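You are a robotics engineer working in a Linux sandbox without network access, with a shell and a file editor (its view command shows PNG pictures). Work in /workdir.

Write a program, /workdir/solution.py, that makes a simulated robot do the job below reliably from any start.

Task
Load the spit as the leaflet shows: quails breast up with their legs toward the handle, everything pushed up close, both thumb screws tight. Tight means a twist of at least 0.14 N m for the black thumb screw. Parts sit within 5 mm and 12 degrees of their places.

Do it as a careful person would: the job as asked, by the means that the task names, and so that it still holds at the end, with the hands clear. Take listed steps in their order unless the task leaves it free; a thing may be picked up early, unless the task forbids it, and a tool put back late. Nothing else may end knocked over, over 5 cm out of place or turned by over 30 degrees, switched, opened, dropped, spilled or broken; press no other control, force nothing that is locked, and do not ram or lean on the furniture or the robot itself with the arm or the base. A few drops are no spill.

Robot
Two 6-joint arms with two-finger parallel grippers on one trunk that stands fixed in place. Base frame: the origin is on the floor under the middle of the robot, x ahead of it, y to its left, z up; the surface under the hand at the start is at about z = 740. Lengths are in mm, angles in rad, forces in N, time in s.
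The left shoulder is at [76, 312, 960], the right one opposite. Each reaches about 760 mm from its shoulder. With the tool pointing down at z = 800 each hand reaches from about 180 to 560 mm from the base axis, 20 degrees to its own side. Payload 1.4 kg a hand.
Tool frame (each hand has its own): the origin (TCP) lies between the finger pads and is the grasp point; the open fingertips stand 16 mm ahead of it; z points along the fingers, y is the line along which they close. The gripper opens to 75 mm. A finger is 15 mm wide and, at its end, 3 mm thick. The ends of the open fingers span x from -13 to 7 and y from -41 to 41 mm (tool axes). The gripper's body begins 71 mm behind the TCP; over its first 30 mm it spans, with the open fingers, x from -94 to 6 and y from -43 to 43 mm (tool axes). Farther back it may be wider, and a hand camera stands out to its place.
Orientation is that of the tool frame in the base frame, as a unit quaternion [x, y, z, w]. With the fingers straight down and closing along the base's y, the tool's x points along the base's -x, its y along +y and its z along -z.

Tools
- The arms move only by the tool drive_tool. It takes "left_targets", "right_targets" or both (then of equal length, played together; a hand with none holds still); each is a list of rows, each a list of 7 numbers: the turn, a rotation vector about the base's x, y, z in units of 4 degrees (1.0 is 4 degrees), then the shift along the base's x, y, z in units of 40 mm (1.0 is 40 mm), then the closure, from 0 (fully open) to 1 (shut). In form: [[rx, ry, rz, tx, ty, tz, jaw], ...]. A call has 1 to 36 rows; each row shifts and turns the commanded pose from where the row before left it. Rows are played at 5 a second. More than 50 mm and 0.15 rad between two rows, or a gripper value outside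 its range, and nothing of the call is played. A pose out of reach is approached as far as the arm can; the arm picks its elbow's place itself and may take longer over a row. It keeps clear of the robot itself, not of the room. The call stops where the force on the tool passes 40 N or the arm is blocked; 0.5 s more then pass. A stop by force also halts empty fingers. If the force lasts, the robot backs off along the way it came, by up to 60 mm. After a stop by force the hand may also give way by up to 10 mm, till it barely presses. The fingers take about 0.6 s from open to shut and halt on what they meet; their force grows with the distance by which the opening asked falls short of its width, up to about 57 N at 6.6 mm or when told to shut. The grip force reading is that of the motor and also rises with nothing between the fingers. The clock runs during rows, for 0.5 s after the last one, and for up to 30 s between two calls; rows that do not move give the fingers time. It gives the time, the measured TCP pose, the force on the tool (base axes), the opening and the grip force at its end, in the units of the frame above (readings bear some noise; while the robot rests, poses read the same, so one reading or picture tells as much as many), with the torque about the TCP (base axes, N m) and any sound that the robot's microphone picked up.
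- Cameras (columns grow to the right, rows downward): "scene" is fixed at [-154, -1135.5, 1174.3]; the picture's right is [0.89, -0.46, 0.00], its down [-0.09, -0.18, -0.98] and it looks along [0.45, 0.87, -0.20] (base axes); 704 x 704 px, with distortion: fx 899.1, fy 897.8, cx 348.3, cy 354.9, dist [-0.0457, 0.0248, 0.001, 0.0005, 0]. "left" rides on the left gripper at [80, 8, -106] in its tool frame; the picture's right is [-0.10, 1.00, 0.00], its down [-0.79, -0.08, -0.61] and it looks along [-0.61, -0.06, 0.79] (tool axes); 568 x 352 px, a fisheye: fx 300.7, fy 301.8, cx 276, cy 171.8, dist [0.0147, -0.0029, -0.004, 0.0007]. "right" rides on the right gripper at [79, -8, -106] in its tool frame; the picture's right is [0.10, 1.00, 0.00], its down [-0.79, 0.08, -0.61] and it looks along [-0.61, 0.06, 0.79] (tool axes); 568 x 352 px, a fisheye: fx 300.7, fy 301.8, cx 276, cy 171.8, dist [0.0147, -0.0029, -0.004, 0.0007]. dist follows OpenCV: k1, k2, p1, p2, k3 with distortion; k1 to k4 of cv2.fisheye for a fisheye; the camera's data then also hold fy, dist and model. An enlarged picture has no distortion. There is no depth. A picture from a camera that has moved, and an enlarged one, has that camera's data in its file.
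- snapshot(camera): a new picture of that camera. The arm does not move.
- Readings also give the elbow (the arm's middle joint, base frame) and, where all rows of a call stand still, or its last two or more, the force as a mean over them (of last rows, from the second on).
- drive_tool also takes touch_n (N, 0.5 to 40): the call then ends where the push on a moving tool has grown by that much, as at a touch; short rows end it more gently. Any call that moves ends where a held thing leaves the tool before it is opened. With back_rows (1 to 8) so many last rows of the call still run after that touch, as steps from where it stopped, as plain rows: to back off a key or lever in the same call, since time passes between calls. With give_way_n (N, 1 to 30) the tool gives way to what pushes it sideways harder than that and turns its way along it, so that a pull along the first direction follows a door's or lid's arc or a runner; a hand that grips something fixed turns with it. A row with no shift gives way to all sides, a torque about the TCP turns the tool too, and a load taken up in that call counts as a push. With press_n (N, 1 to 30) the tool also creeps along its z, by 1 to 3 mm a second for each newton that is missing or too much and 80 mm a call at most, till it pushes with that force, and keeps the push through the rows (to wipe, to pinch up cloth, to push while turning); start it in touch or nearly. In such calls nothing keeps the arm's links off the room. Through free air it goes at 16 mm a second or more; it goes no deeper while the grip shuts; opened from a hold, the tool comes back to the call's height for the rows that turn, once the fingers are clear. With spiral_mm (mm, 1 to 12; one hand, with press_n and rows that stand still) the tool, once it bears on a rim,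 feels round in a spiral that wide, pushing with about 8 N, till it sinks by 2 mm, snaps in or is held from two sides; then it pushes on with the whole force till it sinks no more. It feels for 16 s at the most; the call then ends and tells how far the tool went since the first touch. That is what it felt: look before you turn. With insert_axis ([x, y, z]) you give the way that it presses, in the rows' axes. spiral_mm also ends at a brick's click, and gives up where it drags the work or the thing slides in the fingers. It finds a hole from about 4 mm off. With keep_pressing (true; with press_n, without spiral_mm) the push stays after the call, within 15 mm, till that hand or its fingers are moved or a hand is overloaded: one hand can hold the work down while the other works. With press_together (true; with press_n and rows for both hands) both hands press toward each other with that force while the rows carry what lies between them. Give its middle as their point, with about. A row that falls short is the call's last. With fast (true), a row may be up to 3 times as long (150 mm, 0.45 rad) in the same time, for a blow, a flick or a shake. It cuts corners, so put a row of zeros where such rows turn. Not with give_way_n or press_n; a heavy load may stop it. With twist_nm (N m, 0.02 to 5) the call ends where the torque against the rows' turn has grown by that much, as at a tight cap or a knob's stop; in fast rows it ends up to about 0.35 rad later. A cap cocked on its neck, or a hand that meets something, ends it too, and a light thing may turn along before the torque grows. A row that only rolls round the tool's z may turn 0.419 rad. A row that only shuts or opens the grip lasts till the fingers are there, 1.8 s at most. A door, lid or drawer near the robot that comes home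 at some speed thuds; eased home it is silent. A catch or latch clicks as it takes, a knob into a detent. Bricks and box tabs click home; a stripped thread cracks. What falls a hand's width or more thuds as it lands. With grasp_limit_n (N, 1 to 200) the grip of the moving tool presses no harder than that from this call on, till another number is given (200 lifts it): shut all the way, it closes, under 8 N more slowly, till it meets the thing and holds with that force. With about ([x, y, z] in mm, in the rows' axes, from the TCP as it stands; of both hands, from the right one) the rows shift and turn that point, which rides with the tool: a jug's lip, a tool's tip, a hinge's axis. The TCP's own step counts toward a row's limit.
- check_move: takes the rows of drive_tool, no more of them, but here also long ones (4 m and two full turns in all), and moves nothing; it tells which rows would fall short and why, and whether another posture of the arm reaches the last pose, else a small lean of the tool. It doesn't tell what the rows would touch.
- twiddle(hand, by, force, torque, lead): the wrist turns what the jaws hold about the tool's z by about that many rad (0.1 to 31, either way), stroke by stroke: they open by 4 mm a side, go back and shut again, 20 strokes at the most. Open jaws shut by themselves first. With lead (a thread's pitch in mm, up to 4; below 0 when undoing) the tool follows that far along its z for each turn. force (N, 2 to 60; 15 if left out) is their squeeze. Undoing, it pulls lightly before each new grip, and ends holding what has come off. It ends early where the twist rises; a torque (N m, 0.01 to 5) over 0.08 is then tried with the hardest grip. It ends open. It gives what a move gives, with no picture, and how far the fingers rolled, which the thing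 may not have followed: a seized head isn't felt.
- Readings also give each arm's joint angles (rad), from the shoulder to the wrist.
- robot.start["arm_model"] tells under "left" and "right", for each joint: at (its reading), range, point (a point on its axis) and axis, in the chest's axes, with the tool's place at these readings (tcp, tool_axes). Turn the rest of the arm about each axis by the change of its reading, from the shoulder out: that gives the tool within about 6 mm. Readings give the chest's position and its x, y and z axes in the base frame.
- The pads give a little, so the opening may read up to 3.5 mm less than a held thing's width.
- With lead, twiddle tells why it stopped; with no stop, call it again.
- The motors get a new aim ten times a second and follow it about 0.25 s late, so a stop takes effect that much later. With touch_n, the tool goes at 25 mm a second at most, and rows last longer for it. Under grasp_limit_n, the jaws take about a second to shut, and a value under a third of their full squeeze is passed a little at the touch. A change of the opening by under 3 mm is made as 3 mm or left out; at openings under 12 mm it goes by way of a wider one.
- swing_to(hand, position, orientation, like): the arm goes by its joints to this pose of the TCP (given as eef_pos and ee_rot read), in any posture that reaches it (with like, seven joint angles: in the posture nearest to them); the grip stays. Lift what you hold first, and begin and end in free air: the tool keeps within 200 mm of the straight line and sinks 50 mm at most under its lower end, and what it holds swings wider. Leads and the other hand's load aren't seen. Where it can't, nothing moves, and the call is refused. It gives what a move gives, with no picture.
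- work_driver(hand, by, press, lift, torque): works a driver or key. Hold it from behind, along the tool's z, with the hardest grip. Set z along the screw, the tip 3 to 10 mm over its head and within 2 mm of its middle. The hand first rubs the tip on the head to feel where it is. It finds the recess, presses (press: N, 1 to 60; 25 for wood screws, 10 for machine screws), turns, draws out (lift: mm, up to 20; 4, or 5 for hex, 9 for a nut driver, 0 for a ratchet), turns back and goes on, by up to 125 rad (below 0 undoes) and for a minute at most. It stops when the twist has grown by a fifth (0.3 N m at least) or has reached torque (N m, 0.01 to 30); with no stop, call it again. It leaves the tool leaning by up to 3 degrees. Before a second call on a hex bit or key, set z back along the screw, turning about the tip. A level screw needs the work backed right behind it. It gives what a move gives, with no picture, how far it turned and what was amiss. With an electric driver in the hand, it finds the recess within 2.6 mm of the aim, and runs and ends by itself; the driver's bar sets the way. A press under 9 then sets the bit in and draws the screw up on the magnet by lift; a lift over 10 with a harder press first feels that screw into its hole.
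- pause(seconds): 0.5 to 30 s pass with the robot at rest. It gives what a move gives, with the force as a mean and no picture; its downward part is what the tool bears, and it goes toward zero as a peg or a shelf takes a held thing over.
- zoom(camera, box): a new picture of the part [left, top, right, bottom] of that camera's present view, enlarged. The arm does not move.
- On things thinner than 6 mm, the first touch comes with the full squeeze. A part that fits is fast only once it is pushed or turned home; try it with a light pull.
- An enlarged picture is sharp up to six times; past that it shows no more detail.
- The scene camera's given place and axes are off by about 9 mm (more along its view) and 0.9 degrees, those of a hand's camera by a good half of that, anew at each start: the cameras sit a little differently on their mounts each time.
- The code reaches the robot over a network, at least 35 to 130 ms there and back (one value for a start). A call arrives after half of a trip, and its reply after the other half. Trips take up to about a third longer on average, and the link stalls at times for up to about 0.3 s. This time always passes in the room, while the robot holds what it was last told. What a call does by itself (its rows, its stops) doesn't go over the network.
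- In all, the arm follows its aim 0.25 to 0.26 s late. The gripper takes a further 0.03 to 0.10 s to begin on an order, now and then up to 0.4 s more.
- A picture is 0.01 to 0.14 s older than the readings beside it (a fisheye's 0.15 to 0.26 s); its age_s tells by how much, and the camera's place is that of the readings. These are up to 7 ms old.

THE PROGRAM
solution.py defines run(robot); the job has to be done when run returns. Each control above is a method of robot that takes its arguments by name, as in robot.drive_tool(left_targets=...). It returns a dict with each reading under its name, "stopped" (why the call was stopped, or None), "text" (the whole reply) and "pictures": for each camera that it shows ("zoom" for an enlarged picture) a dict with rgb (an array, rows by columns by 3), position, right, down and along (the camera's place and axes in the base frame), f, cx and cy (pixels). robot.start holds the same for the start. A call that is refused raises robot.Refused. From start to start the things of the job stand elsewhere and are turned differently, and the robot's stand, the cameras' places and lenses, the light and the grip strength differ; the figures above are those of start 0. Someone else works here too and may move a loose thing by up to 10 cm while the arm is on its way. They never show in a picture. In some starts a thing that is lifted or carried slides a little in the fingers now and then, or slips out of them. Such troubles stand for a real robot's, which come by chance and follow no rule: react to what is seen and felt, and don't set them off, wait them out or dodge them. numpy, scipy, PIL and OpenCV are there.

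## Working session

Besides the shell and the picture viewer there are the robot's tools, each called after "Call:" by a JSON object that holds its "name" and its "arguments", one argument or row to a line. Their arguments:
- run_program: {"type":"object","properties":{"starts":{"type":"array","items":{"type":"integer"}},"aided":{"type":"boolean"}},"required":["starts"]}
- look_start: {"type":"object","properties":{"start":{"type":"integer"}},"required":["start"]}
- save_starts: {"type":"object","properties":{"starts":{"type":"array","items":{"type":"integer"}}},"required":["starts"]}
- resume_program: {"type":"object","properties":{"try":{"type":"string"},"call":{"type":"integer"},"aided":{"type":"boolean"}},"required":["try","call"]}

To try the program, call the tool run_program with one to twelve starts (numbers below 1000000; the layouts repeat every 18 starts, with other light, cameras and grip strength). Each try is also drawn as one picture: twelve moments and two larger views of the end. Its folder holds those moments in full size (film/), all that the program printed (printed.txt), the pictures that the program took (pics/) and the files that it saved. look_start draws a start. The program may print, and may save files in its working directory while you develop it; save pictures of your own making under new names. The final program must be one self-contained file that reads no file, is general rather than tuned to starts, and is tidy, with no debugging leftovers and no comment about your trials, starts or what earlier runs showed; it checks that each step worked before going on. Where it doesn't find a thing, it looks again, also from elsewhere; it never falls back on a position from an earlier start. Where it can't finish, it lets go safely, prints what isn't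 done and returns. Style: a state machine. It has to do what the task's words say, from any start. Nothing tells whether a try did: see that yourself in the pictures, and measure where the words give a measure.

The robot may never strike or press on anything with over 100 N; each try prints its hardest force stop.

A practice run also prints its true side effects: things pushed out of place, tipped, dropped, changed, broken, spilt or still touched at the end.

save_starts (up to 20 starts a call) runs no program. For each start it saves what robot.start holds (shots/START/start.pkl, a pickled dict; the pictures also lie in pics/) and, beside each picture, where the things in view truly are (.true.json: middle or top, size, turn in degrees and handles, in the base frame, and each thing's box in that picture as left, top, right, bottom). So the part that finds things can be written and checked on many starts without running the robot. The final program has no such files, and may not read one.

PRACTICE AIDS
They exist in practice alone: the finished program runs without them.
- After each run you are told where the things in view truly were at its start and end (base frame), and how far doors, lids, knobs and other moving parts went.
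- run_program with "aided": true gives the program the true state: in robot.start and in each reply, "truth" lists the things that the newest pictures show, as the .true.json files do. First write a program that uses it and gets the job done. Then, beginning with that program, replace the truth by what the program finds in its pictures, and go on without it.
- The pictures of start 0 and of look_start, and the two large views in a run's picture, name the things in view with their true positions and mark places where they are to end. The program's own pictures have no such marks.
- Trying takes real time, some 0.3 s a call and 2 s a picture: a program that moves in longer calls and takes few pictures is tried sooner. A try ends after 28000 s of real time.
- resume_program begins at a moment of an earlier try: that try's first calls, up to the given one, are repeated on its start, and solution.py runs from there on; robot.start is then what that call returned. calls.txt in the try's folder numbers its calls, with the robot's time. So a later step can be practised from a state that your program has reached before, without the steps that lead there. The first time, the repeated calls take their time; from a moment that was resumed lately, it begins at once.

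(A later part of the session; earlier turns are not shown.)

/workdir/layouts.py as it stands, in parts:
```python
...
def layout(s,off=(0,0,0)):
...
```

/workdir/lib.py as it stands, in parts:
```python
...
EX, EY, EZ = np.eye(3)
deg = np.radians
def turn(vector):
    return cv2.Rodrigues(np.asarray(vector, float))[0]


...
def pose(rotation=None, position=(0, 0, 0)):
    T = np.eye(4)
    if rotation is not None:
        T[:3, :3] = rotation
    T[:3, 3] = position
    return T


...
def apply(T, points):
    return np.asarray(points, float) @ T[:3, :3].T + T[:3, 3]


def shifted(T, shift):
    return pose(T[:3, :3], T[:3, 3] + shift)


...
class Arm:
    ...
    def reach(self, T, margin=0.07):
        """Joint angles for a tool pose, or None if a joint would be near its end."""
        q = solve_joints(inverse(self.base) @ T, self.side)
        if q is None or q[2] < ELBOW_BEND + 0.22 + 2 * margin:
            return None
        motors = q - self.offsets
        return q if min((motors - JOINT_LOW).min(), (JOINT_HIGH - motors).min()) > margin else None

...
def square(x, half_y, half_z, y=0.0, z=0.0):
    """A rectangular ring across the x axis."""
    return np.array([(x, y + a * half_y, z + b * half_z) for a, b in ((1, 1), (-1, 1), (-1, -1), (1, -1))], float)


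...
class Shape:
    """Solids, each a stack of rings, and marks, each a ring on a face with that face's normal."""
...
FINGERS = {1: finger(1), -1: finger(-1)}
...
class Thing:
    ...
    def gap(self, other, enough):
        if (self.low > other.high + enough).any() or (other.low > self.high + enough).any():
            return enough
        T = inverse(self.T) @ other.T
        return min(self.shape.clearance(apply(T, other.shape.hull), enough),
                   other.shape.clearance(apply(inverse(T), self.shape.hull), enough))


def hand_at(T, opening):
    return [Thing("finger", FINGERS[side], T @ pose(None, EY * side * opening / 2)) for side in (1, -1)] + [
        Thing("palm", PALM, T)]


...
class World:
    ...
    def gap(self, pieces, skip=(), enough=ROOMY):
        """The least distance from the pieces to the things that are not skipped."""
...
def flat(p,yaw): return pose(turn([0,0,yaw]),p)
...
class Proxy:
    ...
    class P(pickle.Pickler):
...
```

```bash
cd /workdir && cat > t3.py <<'E'
from layouts import *
job=layout(0); arms=job.arms
Rs=[turn(tilt*np.array([np.sin(az),-np.cos(az),0]))@turn(spin*EZ)@np.diag([-1.,1,-1]) for az,tilt,spin in itertools.product(np.arange(-7,8)*.2,np.arange(1,11)*.12,np.arange(24)*np.pi/12)]
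rod=Thing('',Shape([[square(-200,4,4),square(200,4,4)]],spacing=3),flat([0,0,820],deg(-90)))
DX=range(-20,101,10)
ok={}
for i,R in enumerate(Rs):
  for w in (0,22):
    if w and abs(R[1,1])>.3: continue
    T0=pose(R); P=np.concatenate([apply(p.T,p.shape.corners) for p in hand_at(T0,w)]); tips=apply(T0,[(x,y,16) for x in(-5,6.5) for y in(-w/2-3,w/2+3)]); low=tips[tips[:,2].argmin()]
    if P[:,2].min()-low[2]<-3: continue
    c=apply(T0,(0,np.sign(low@R[:,1])*w/2,16))
    for dx in DX:
        T=pose(R,np.r_[dx-c[0],-c[1],740+7-low[2]])
        if min(p.gap(rod,5.) for p in hand_at(T,w))<4: continue
        ast=Thing('',FINGERS[1],T).gap(rod,1.)<1
        if w and not ast: continue
        n=np.cross(-EY,R[:,2]); mode='a' if ast else 'o' if (n@(T[:3,3]-rod.place))*n[0]>0 else 'u'
        ok.setdefault(dx,[]).append((mode,T))
for X in (490,540,590,640):
    print('rod',X,'  dx',*['%8d'%d for d in DX])
    for y in (0,50,100,200,300):
        o=[]
        for dx in DX:
            c=collections.Counter(m for m,T in ok.get(dx,[]) if arms[0].reach(shifted(T,[X,y,0]),.05) is not None)
            o.append('%8s'%''.join('%s%d'%(k,min(v,9)) for k,v in sorted(c.items())))
        print('    y %4d '%y,*o)
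E
time python3 t3.py
```

```text
rod 490   dx      -20      -10        0       10       20       30       40       50       60       70       80       90      100
    y    0        u9     a2u9     a1u9       u9       u9     o7u9     o9u9     o9u2       o9       o9       o9       o9       o9
    y   50        u9     a3u9     a1u9       u9     o2u9     o9u9     o9u9     o9u2       o9       o9       o9       o9       o9
    y  100        u9     a5u9     a2u9       u9     o4u9     o9u9     o9u9     o9u2       o9       o9       o9       o9       o9
    y  200        u9     a6u9     a2u9       u9     o8u9     o9u9     o9u9     o9u2       o9       o9       o9       o9       o9
    y  300        u9     a6u9     a2u9       u9     o8u9     o9u9     o9u9     o9u2       o9       o9       o9       o9       o9
rod 540   dx      -20      -10        0       10       20       30       40       50       60       70       80       90      100
    y    0        u9       u9       u9       u9       u9       u9       u9     o4u2       o5       o9       o9       o9       o9
    y   50        u9     a1u9     a1u9       u9       u9     o1u9     o3u9     o9u2       o9       o9       o9       o9       o9
    y  100        u9     a6u9     a2u9       u9       u9     o3u9     o9u9     o9u2       o9       o9       o9       o9       o9
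    y  200        u9     a6u9     a2u9       u9       u9     o6u9     o9u9     o9u2       o9       o9       o9       o9       o9
    y  300        u9     a6u9     a2u9       u9       u9     o9u9     o9u9     o9u2       o9       o9       o9       o9       o9
rod 590   dx      -20      -10        0       10       20       30       40       50       60       70       80       90      100
    y    0        u9       u9       u9       u9       u9       u9       u9       u2                                             
    y   50        u9       u9       u9       u9       u9       u9       u9       u2                         o1                o1
    y  100        u9       u9       u9       u9       u9       u9       u9       u2                o2       o1       o2       o2
    y  200        u9     a2u9     a2u9       u9       u9       u9       u9       u2       o6       o9       o9       o9       o9
    y  300        u9     a6u9     a2u9       u9       u9       u9       u9       u2       o5       o9       o9       o9       o9
rod 640   dx      -20      -10        0       10       20       30       40       50       60       70       80       90      100
    y    0        u9       u9       u9       u9       u9       u9       u9       u2                                             
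    y   50        u9       u9       u9       u9       u9       u9       u9       u2                                             
    y  100        u9       u9       u9       u9       u9       u9       u9       u2                                             
    y  200        u9       u9       u9       u9       u9       u9       u9       u2                                             
    y  300        u9       u9       u9       u9       u9       u9       u9       u2                                             
real	0m17.724s
user	0m17.591s
sys	0m0.076s
```

```bash
cd /workdir && wc -l src/*.py && cat src/a_base.py src/b_robot.py
```

```text
  162 src/a_base.py
  358 src/b_robot.py
  153 src/c_calib.py
  160 src/d_shapes.py
  136 src/e_fit.py
  143 src/f_world.py
  111 src/g_parts.py
  103 src/h_plans.py
  104 src/i_hands.py
  228 src/j_scan.py
  182 src/k_rod.py
 1840 total
"""Loads a quail spit with a two-armed robot, as the leaflet shows."""
import collections
import copy
import functools
import itertools

import cv2
import numpy as np
from scipy.linalg import block_diag
from scipy.spatial.transform import Rotation

# ---------------------------------------------------------------------------
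# Geometry helpers (mm, rad; poses are 4 x 4 matrices)
# ---------------------------------------------------------------------------
EX, EY, EZ = np.eye(3)
deg = np.radians


def turn(vector):
    return cv2.Rodrigues(np.asarray(vector, float))[0]


def turn_vector(matrix):
    return Rotation.from_matrix(matrix).as_rotvec()


def pose(rotation=None, position=(0, 0, 0)):
    T = np.eye(4)
    if rotation is not None:
        T[:3, :3] = rotation
    T[:3, 3] = position
    return T


def inverse(T):
    return pose(T[:3, :3].T, -T[:3, :3].T @ T[:3, 3])


def apply(T, points):
    return np.asarray(points, float) @ T[:3, :3].T + T[:3, 3]


def shifted(T, shift):
    return pose(T[:3, :3], T[:3, 3] + shift)


def turned(T, vector, about):
    """T turned by a rotation vector about a point, both in the base frame."""
    R = turn(vector)
    return pose(R @ T[:3, :3], about + R @ (T[:3, 3] - about))


def difference(A, B):
    """Rotation vector and shift that lead from pose B to pose A."""
    return np.r_[turn_vector(A[:3, :3] @ B[:3, :3].T), A[:3, 3] - B[:3, 3]]


def between(A, B, share):
    d = difference(B, A) * share
    return pose(turn(d[:3]) @ A[:3, :3], A[:3, 3] + d[3:])


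def unit(v):
    v = np.asarray(v, float)
    return v / np.maximum(np.linalg.norm(v, axis=-1, keepdims=True), 1e-12)


def norm(v):
    return np.linalg.norm(v, axis=-1)


def skew(v):
    return np.cross(np.eye(3), v[..., None, :])


def axes_from(y, z):
    """Rotation with the given z axis and its y axis as near as can be to y."""
    z = unit(z)
    x = unit(np.cross(y, z))
    return np.c_[x, np.cross(z, x), z]


class Trouble(Exception):
    """A step did not work out."""


class Missing(Trouble):
    """A part is not where it was thought to be."""


# ---------------------------------------------------------------------------
# Arm kinematics (side: +1 left, -1 right)
# ---------------------------------------------------------------------------
JOINT_LOW = np.array([-2.583, -1.536, 0.035, -1.536, 0.035, -2.059])
JOINT_HIGH = np.array([3.019, 2.059, 3.054, 1.536, 3.107, 2.059])
UPPER_ARM, FOREARM, ELBOW_BEND, WRIST_LINK = 264.0, 252.24, 0.2402, 74.1
WRIST_TO_TCP = np.array([44.0, 0.0, 166.3])


def shoulder(side):
    return np.array([60.0, 300.0 * side, 960.0])


def chain(q, side):
    """Tool pose, and a point on each joint's axis with that axis."""
    out = np.array([np.cos(q[0]), -side * np.sin(q[0]), 0.0])
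    across = np.array([-out[1], out[0], 0.0])

    def link(angle):
        return out * np.sin(angle) + EZ * np.cos(angle)

    pitch = q[1] + q[2] + q[3]
    p0 = shoulder(side)
    p1 = p0 + 20 * out
    p2 = p1 + UPPER_ARM * link(q[1])
    p3 = p2 + FOREARM * link(q[1] + q[2] - ELBOW_BEND)
    p4 = p3 + WRIST_LINK * link(pitch)
    swing = link(pitch - np.pi / 2)
    R = np.array([-swing, across, link(pitch)]).T
    R = turn(swing * side * (q[4] - np.pi / 2)) @ R @ turn(-side * q[5] * EZ)
    axes = np.array([-side * EZ, across, across, across, side * swing, -side * R[:, 2]])
    return pose(R, p4 + R @ WRIST_TO_TCP), np.array([p0, p1, p2, p3, p4, p4]), axes


def forward(q, side):
    return chain(q, side)[0]


def jacobian(q, side):
    """Rows: turn (rad) and shift (mm) of the tool for each joint."""
    T, points, axes = chain(q, side)
    return np.r_[axes.T, np.cross(axes, T[:3, 3] - points).T]


def solve_joints(T, side):
    """Joint angles for a tool pose, or None beyond the arm's length."""
    R = T[:3, :3]
    wrist = T[:3, 3] - R @ WRIST_TO_TCP - shoulder(side)
    heading = np.arctan2(wrist[1], wrist[0])
    out = np.array([np.cos(heading), np.sin(heading), 0.0])
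    z = R[:, 2]
    pitch = np.arctan2(z @ out, z[2]) % (2 * np.pi)
    swing = EZ * np.sin(pitch) - out * np.cos(pitch)
    u = wrist @ out - 20 - WRIST_LINK * np.sin(pitch)
    v = wrist[2] - WRIST_LINK * np.cos(pitch)
    c = (u * u + v * v - UPPER_ARM ** 2 - FOREARM ** 2) / (2 * UPPER_ARM * FOREARM)
    if abs(c) > 1:
        return None
    elbow = np.arccos(c)
    lean = np.arctan2(u, v) - np.arctan2(FOREARM * np.sin(elbow), UPPER_ARM + FOREARM * c)
    sideways = np.clip(z[1] * out[0] - z[0] * out[1], -1, 1)
    return np.array([-side * heading, lean, elbow + ELBOW_BEND, pitch - lean - elbow - ELBOW_BEND,
                     np.pi / 2 + side * np.arcsin(sideways),
                     -side * np.arctan2(swing @ R[:, 1], -swing @ R[:, 0])])


def wrist_load(q, side):
    """Gravity's torque (N m) on the wrist joints; the joints give a little under it."""
    T, points, axes = chain(q, side)
    moments = np.cross(points[4] + 65 * T[:3, 2] - points, -9.3e-3 * EZ)
    return (axes * moments).sum(1) * [0, 0, 0, 1, 1, 0]


# ---------------------------------------------------------------------------
# Cameras
# ---------------------------------------------------------------------------
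class View:
    """A picture with the calibrated pose of its camera."""

    def __init__(self, picture, T):
        self.rgb = picture["rgb"]
        self.T = T
        self.focal = np.array([picture["f"], picture.get("fy", picture["f"])], float)
        self.centre = np.array([picture["cx"], picture["cy"]], float)
        self.dist = picture["dist"] if picture.get("model") == "fisheye" else None
        self.size = np.array(self.rgb.shape[1::-1])
        self.blind = np.zeros(self.rgb.shape[:2], bool)
        self.screens, self._slopes, self.maps = [], {}, {}

    @property
    def eye(self):
        return self.T[:3, 3]

    def scale(self, point):
        """Pixels to a millimetre at a point."""
        return self.focal[0] / norm(point - self.eye)

    def slopes(self, blur):
        """Change of log brightness over one blur width: along columns and rows, for each colour."""
        level = int(round(2 * np.log2(blur)))
        if level not in self._slopes:
            blur = 2 ** (level / 2)
            smooth = cv2.GaussianBlur(np.log(self.rgb.astype(np.float32) + 25), (0, 0), blur)
            self._slopes[level] = np.concatenate(np.gradient(smooth, axis=(1, 0)), 2) * np.float32(blur)
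        return self._slopes[level]

    def _fisheye(self, angle):
        return 1 + sum(k * angle ** (2 * i + 2) for i, k in enumerate(self.dist))

    def project(self, points):
        local = (np.asarray(points, float) - self.eye) @ self.T[:3, :3]
        if self.dist is None:
            scale = 1 / np.maximum(local[..., 2], 1e-3)
        else:
            radius = np.maximum(norm(local[..., :2]), 1e-9)
            angle = np.minimum(np.arctan2(radius, local[..., 2]), 1.5)
            scale = angle * self._fisheye(angle) / radius
        return local[..., :2] * scale[..., None] * self.focal + self.centre

    def local_rays(self, pixels):
        xy = (np.asarray(pixels, float) - self.centre) / self.focal
        if self.dist is None:
            return unit(np.concatenate([xy, np.ones_like(xy[..., :1])], -1))
        radius = angle = np.maximum(norm(xy), 1e-9)
        for _ in range(5):
            angle = radius / self._fisheye(angle)
        return np.concatenate([xy * (np.sin(angle) / radius)[..., None], np.cos(angle)[..., None]], -1)

    def rays(self, pixels):
        return self.local_rays(pixels) @ self.T[:3, :3].T

    def on_level(self, pixels, z):
        rays = self.rays(pixels)
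        return self.eye + rays * ((z - self.eye[2]) / np.minimum(rays[..., 2], -1e-3))[..., None]

    def cover(self, things, above=0.0, border=1.2):
        """Marks the part of the picture that things take up as blind, but for pieces that are not above a height."""
        mask = self.blind.astype(np.uint8)
        for thing in things:
            for corners in thing.shape.pieces:
                corners = apply(thing.T, corners)
                if ((corners - self.eye) @ self.T[:3, 2]).min() > 10 and corners[:, 2].max() > above:
                    hull = cv2.convexHull(np.clip(self.project(corners), -9000, 9000).astype(np.int32))
                    cv2.fillConvexPoly(mask, hull, 1)
                    cv2.polylines(mask, [hull], True, 1, 1 + int(2 * border * self.scale(thing.place)))
        self.blind = mask > 0

    def shows(self, pixels, border=2):
        """Which pixels lie in the picture and are not hidden by the hand."""
        inside = ((pixels >= border) & (pixels < self.size - 1 - border)).all(-1)
        index = np.where(inside[..., None], np.rint(pixels), 0).astype(int)
        return inside & ~self.blind[index[..., 1], index[..., 0]]


def camera_pose(picture):
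    axes = np.array([picture["right"], picture["down"], picture["along"]], float).T
    return pose(Rotation.from_matrix(axes).as_matrix(), picture["position"])


# ---------------------------------------------------------------------------
# Arms: soft joints with friction and backlash, driven through Cartesian rows
# ---------------------------------------------------------------------------
FRICTION_LAG = np.array([0.010, 0.023, 0.020, 0.021, 0.018, 0.013])
BACKLASH = deg([0.19, 0.07, 0.0, 0.04, 0.09, 0.08])
STIFFNESS = np.array([75.0, 75.0, 75.0, 10.0, 10.0, 10.0])
WRIST_GIVE = deg(0.55)
FULL_OPENING = 75.0


class Arm:
    """One arm. Its poses and joint angles are the true ones, after calibration."""

    def __init__(self, robot, name, side):
        self.robot, self.name, self.side = robot, name, side
        self.motors = np.delete(robot.start["arm_model"][name]["at"], 2)
        self.command = forward(self.motors, side)
        self.aim = self.motors.copy()
        self.wide_picture = robot.start["pictures"][name]
        self.nominal_mount = inverse(self.command) @ camera_pose(self.wide_picture)
        self.set_calibration(np.zeros(19))
        self.play = np.zeros(6)
        self.lag = np.array([FRICTION_LAG, -FRICTION_LAG])
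        self.way, self.taut, self.strain = np.zeros(6), np.zeros(6), np.zeros(6)
        self.opening = self.width = FULL_OPENING
        self.torque = np.zeros(3)
        self.stopped, self.in_step, self.rested = None, True, False
        self.held, self.grasp, self.held_width = None, None, 0.0

    def set_calibration(self, values):
        """Six joint offsets, the camera's mount, the shoulder's pose and the amount of backlash."""
        self.calibration, self.offsets, self.slack = values, values[:6], 1 + values[18]
        self.mount = self.nominal_mount @ pose(turn(values[6:9]), values[9:12])
        self.base = shifted(turned(np.eye(4), values[12:15], shoulder(self.side)), values[15:18])

    def joints_for(self, motors, play):
        q = motors + self.offsets + play * self.slack
        return q + WRIST_GIVE * wrist_load(q, self.side)

    def motors_for(self, q):
        return q - self.offsets - WRIST_GIVE * wrist_load(q, self.side)

    def tool_at(self, q):
        return self.base @ forward(q, self.side)

    @property
    def q(self):
        return self.joints_for(self.motors, self.play)

    @property
    def tool(self):
        return self.tool_at(self.q)

    @property
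    def held_pose(self):
        return self.tool @ inverse(self.grasp)

    def reach(self, T, margin=0.07):
        """Joint angles for a tool pose, or None if a joint would be near its end."""
        q = solve_joints(inverse(self.base) @ T, self.side)
        if q is None or q[2] < ELBOW_BEND + 0.22 + 2 * margin:
            return None
        motors = q - self.offsets
        return q if min((motors - JOINT_LOW).min(), (JOINT_HIGH - motors).min()) > margin else None

    # -- readings
    def read(self, reply):
        motors = np.delete(reply[self.name + "_joint angles"], 2)
        self.play = np.clip(self.play - (motors - self.motors), -BACKLASH, BACKLASH)
        self.motors = motors
        self.width, self.torque = reply[self.name + "_width"], np.array(reply[self.name + "_torque"])
        self.stopped, self.rested = reply["stopped"], False

    def rest(self):
        """The joints creep on for a moment after a move, and pictures lag."""
        if not self.rested:
            self.read(self.robot.pause(seconds=0.8))
            self.rested = True

    def lose_aim(self, reason):
        """After a stop the robot aims at where the arm stands; that is known only roughly until the next swing."""
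        self.stopped, self.in_step = reason, False
        self.aim, self.taut, self.strain = self.motors.copy(), np.zeros(6), np.zeros(6)
        self.command = forward(self.aim, self.side)

    def regain_aim(self):
        """Gives the robot an absolute aim, so that its rows count from a known pose again."""
        self.aim, self.taut = np.clip(self.motors, JOINT_LOW + 0.03, JOINT_HIGH - 0.03), np.zeros(6)
        self.command = forward(self.aim, self.side)
        try:
            self.read(self.robot.swing_to(hand=self.name, position=self.command[:3, 3].tolist(),
                                          orientation=Rotation.from_matrix(self.command[:3, :3]).as_quat().tolist(),
                                          like=np.insert(self.aim, 2, 0).tolist()))
            self.in_step = True
        except self.robot.Refused:
            pass

    def snapshot(self):
        self.rest()
        return self._view(self.robot.snapshot(camera=self.name)["pictures"][self.name])

    def zoom(self, point, size):
        """Enlarged picture of about so many mm round a point."""
        self.rest()
        wide = View(self.wide_picture, self.tool @ self.mount)
        half = np.clip(wide.focal[0] * size / 2 / norm(point - wide.eye), 40, wide.size[1] / 2 - 1)
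        middle = np.clip(wide.project(point), half, wide.size - half - 0.01)
        box = [float(v) for v in np.r_[middle - half, middle + half]]
        return self._view(self.robot.zoom(camera=self.name, box=box)["pictures"]["zoom"])

    def _view(self, picture):
        view = View(picture, self.tool @ self.mount)
        view.cover(hand_at(self.tool, self.width))
        return view

    # -- rows
    def aims_along(self, path, load=None):
        """Motor aims that make the joints follow a path in spite of their friction and backlash.

        load is the torque (N m) and force (N) that the tool is to exert by the end of the path."""
        aims = []
        previous = start = self.q
        lead = self.aim - self.strain - self.motors - self.play * self.slack
        first_strain, self.strain = self.strain, np.zeros(6)
        if load is not None:
            self.strain = jacobian(path[-1], self.side).T @ (load * [1, 1, 1, 1e-3, 1e-3, 1e-3]) / STIFFNESS
        for i, q in enumerate(path):
            moves = np.abs(q - previous) > 0.0011
            self.way = np.where(moves, np.sign(q - previous), self.way)
            self.taut = np.where((self.way == self.taut) & (np.abs(q - start) < 0.15), self.taut, 0)
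            lag = np.where(self.way > 0, self.lag[0], self.lag[1]) - 0.003 * self.way * (self.taut == 0)
            lead = np.where(moves, lag + self.way * BACKLASH * self.slack, lead)
            previous = np.where(moves, q, previous)
            strain = first_strain + (self.strain - first_strain) * (i + 1) / len(path)
            aims.append(self.motors_for(previous) + lead + strain)
        return aims

    def rows_to(self, aims, openings):
        """Rows of drive_tool that lead through the motor aims."""
        rows = []
        for aim, opening in zip(aims, openings):
            aim = np.clip(aim, JOINT_LOW + 0.01, JOINT_HIGH - 0.01)
            aim[2] = max(aim[2], ELBOW_BEND + 0.12)
            size = difference(forward(aim, self.side), self.command)
            count = int(max(norm(size[:3]) / 0.135, norm(size[3:]) / 45)) + 1
            for share in np.arange(1, count + 1) / count:
                T = forward(self.aim + (aim - self.aim) * share, self.side)
                step = difference(T, self.command)
                closure = float(np.clip(1 - opening / FULL_OPENING, 0, 1))
                rows.append([*map(float, step[:3] / deg(4)), *map(float, step[3:] / 40), closure])
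                self.command = T
            self.aim, self.opening = aim, opening
        return rows

    def learn_lag(self, before):
        """Notes how far each joint stays behind its aim after a move in free air."""
        lead, step = self.aim - self.motors, self.motors - before
        usual = np.array([FRICTION_LAG, -FRICTION_LAG])
        for j in np.flatnonzero(self.way):
            side = 0 if self.way[j] > 0 else 1
            if step[j] * self.way[j] > 0.001:
                self.lag[side, j], self.taut[j] = lead[j], self.way[j]
            elif (lead[j] - self.lag[side, j]) * self.way[j] > -0.002:
                self.lag[side, j], self.taut[j] = lead[j] + 0.0005 * self.way[j], self.way[j]
        self.lag = np.clip(self.lag, usual - 0.02, usual + 0.02)

    # -- paths
    def joint_path(self, goal, speed=1.0, start=None):
        start = self.q if start is None else start
        marks = [forward(start + (goal - start) * s, self.side) for s in np.linspace(0, 1, 5)]
        steps = np.array([difference(b, a) for a, b in zip(marks, marks[1:])])
        rows = max(norm(steps[:, :3]).sum() / 0.10, norm(steps[:, 3:]).sum() / 32, np.abs(goal - start).max() / 0.12)
        return [start + (goal - start) * s for s in eased(rows / speed)]

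    def straight_path(self, goal, step=12.0, start=None):
        start = self.tool if start is None else start
        d = difference(goal, start)
        rows = max(norm(d[3:]) / step, norm(d[:3]) * 200 / step)
        path = [self.reach(between(start, goal, s), 0.02) for s in eased(rows)]
        if any(q is None for q in path):
            raise Trouble("a straight move leaves the reach of the %s arm" % self.name)
        return path

    # -- moves
    def follow(self, path, load=None, opening=None, **options):
        opening = self.opening if opening is None else opening
        before = self.motors
        aims = self.aims_along(path, load)
        drive({self: self.rows_to(aims + aims[-1:], itertools.repeat(opening))}, **options)
        if load is None and not self.stopped:
            self.learn_lag(before)
        if self.held and self.width < 0.6 * self.held_width:
            thing, self.held = self.held, None
            thing.put(self.held_pose)
            raise Missing("the %s has slipped out of the %s hand" % (thing.name, self.name))

    def settle(self, goal, tolerance=1.0, tries=6, loose=None):
        """Works the tool onto a pose in free air, moving as few joints as will do, since each one sticks and slips.

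        Along the direction loose the place matters little. Returns the miss that is left."""
        weights = np.diag([90.0, 90.0, 90.0, 1.0, 1.0, 1.0])
        if loose is not None:
            weights[3:, 3:] -= 0.75 * np.outer(loose, loose)
        for attempt in range(tries + 1):
            miss = weights @ difference(goal, self.tool)
            if norm(miss) < tolerance or attempt == tries:
                return norm(miss)
            effects = weights @ jacobian(self.q, self.side)
            options = []
            for chosen in itertools.product((0, 1), repeat=6):
                step = np.linalg.lstsq(effects * chosen, miss, rcond=1e-6)[0]
                scatter = np.where(np.sign(step) == self.taut, 0.0018, 0.003) + np.maximum(0.004 - np.abs(step), 0)
                options.append((norm(miss - effects @ step) ** 2 + ((effects * chosen * scatter) ** 2).sum(), step))
            self.follow([self.q + min(options[1:], key=lambda option: option[0])[1]])

    def glide(self, goal, step=12.0, **options):
        self.follow(self.straight_path(goal, step), **options)

    def slide(self, start, direction, distance, limit, step=10.0):
        """Moves the tool along a line from the pose start, pushing with at most limit N. Returns how far it got."""
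        force, stuck = 0.0, False
        done = (self.tool[:3, 3] - start[:3, 3]) @ direction
        while done < distance - 1.2:
            ahead = min(done + (2.5 if stuck else step), distance)
            self.follow(self.straight_path(shifted(start, ahead * direction), max(5, step / 3)),
                        load=np.r_[0, 0, 0, force * direction])
            before, done = done, (self.tool[:3, 3] - start[:3, 3]) @ direction
            stuck = done - before < 0.3 * (ahead - before)
            if not self.in_step:
                self.regain_aim()
                break
            if stuck and force >= limit:
                break
            force = np.clip(force + (0.35 * limit if stuck else 0.15 * (ahead - done)), 0, limit)
        if force:
            self.follow([self.q] * 2, load=np.zeros(6))
        return done

    def withdraw(self, shift):
        """Moves the tool by as much of a shift as the arm can reach."""
        for share in np.linspace(1, 0.1, 10):
            if self.reach(shifted(self.tool, share * shift), 0.03) is not None:
                return self.glide(shifted(self.tool, share * shift), 8)

    def set_fingers(self, opening, **options):
        drive({self: self.rows_to([self.aim], [opening])}, **options)


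def eased(rows):
    """Shares of a way, one for each row, that start and end gently."""
    count = int(np.ceil(rows)) + (2 if rows > 2 else 0)
    speed = np.minimum(1, np.minimum(np.arange(1, count + 1), np.arange(count, 0, -1) - 0.4) / 2.2)
    return np.cumsum(speed) / speed.sum() if count > 1 else np.ones(1)


def drive(rows_of, **options):
    """Plays rows for one arm or both."""
    count = max(map(len, rows_of.values()))
    padded = {arm: rows + [[0.0] * 6 + rows[-1][6:]] * (count - len(rows)) for arm, rows in rows_of.items()}
    robot = next(iter(rows_of)).robot
    for first in range(0, count, 36):
        reply = robot.drive_tool(**{arm.name + "_targets": rows[first:first + 36] for arm, rows in padded.items()},
                                 **options)
        for arm in rows_of:
            arm.read(reply)
        if reply["stopped"] or any("out of reach" in key for key in reply):
            for arm in rows_of:
                arm.lose_aim(reply["stopped"] or "out of reach")
            break
    return reply
```

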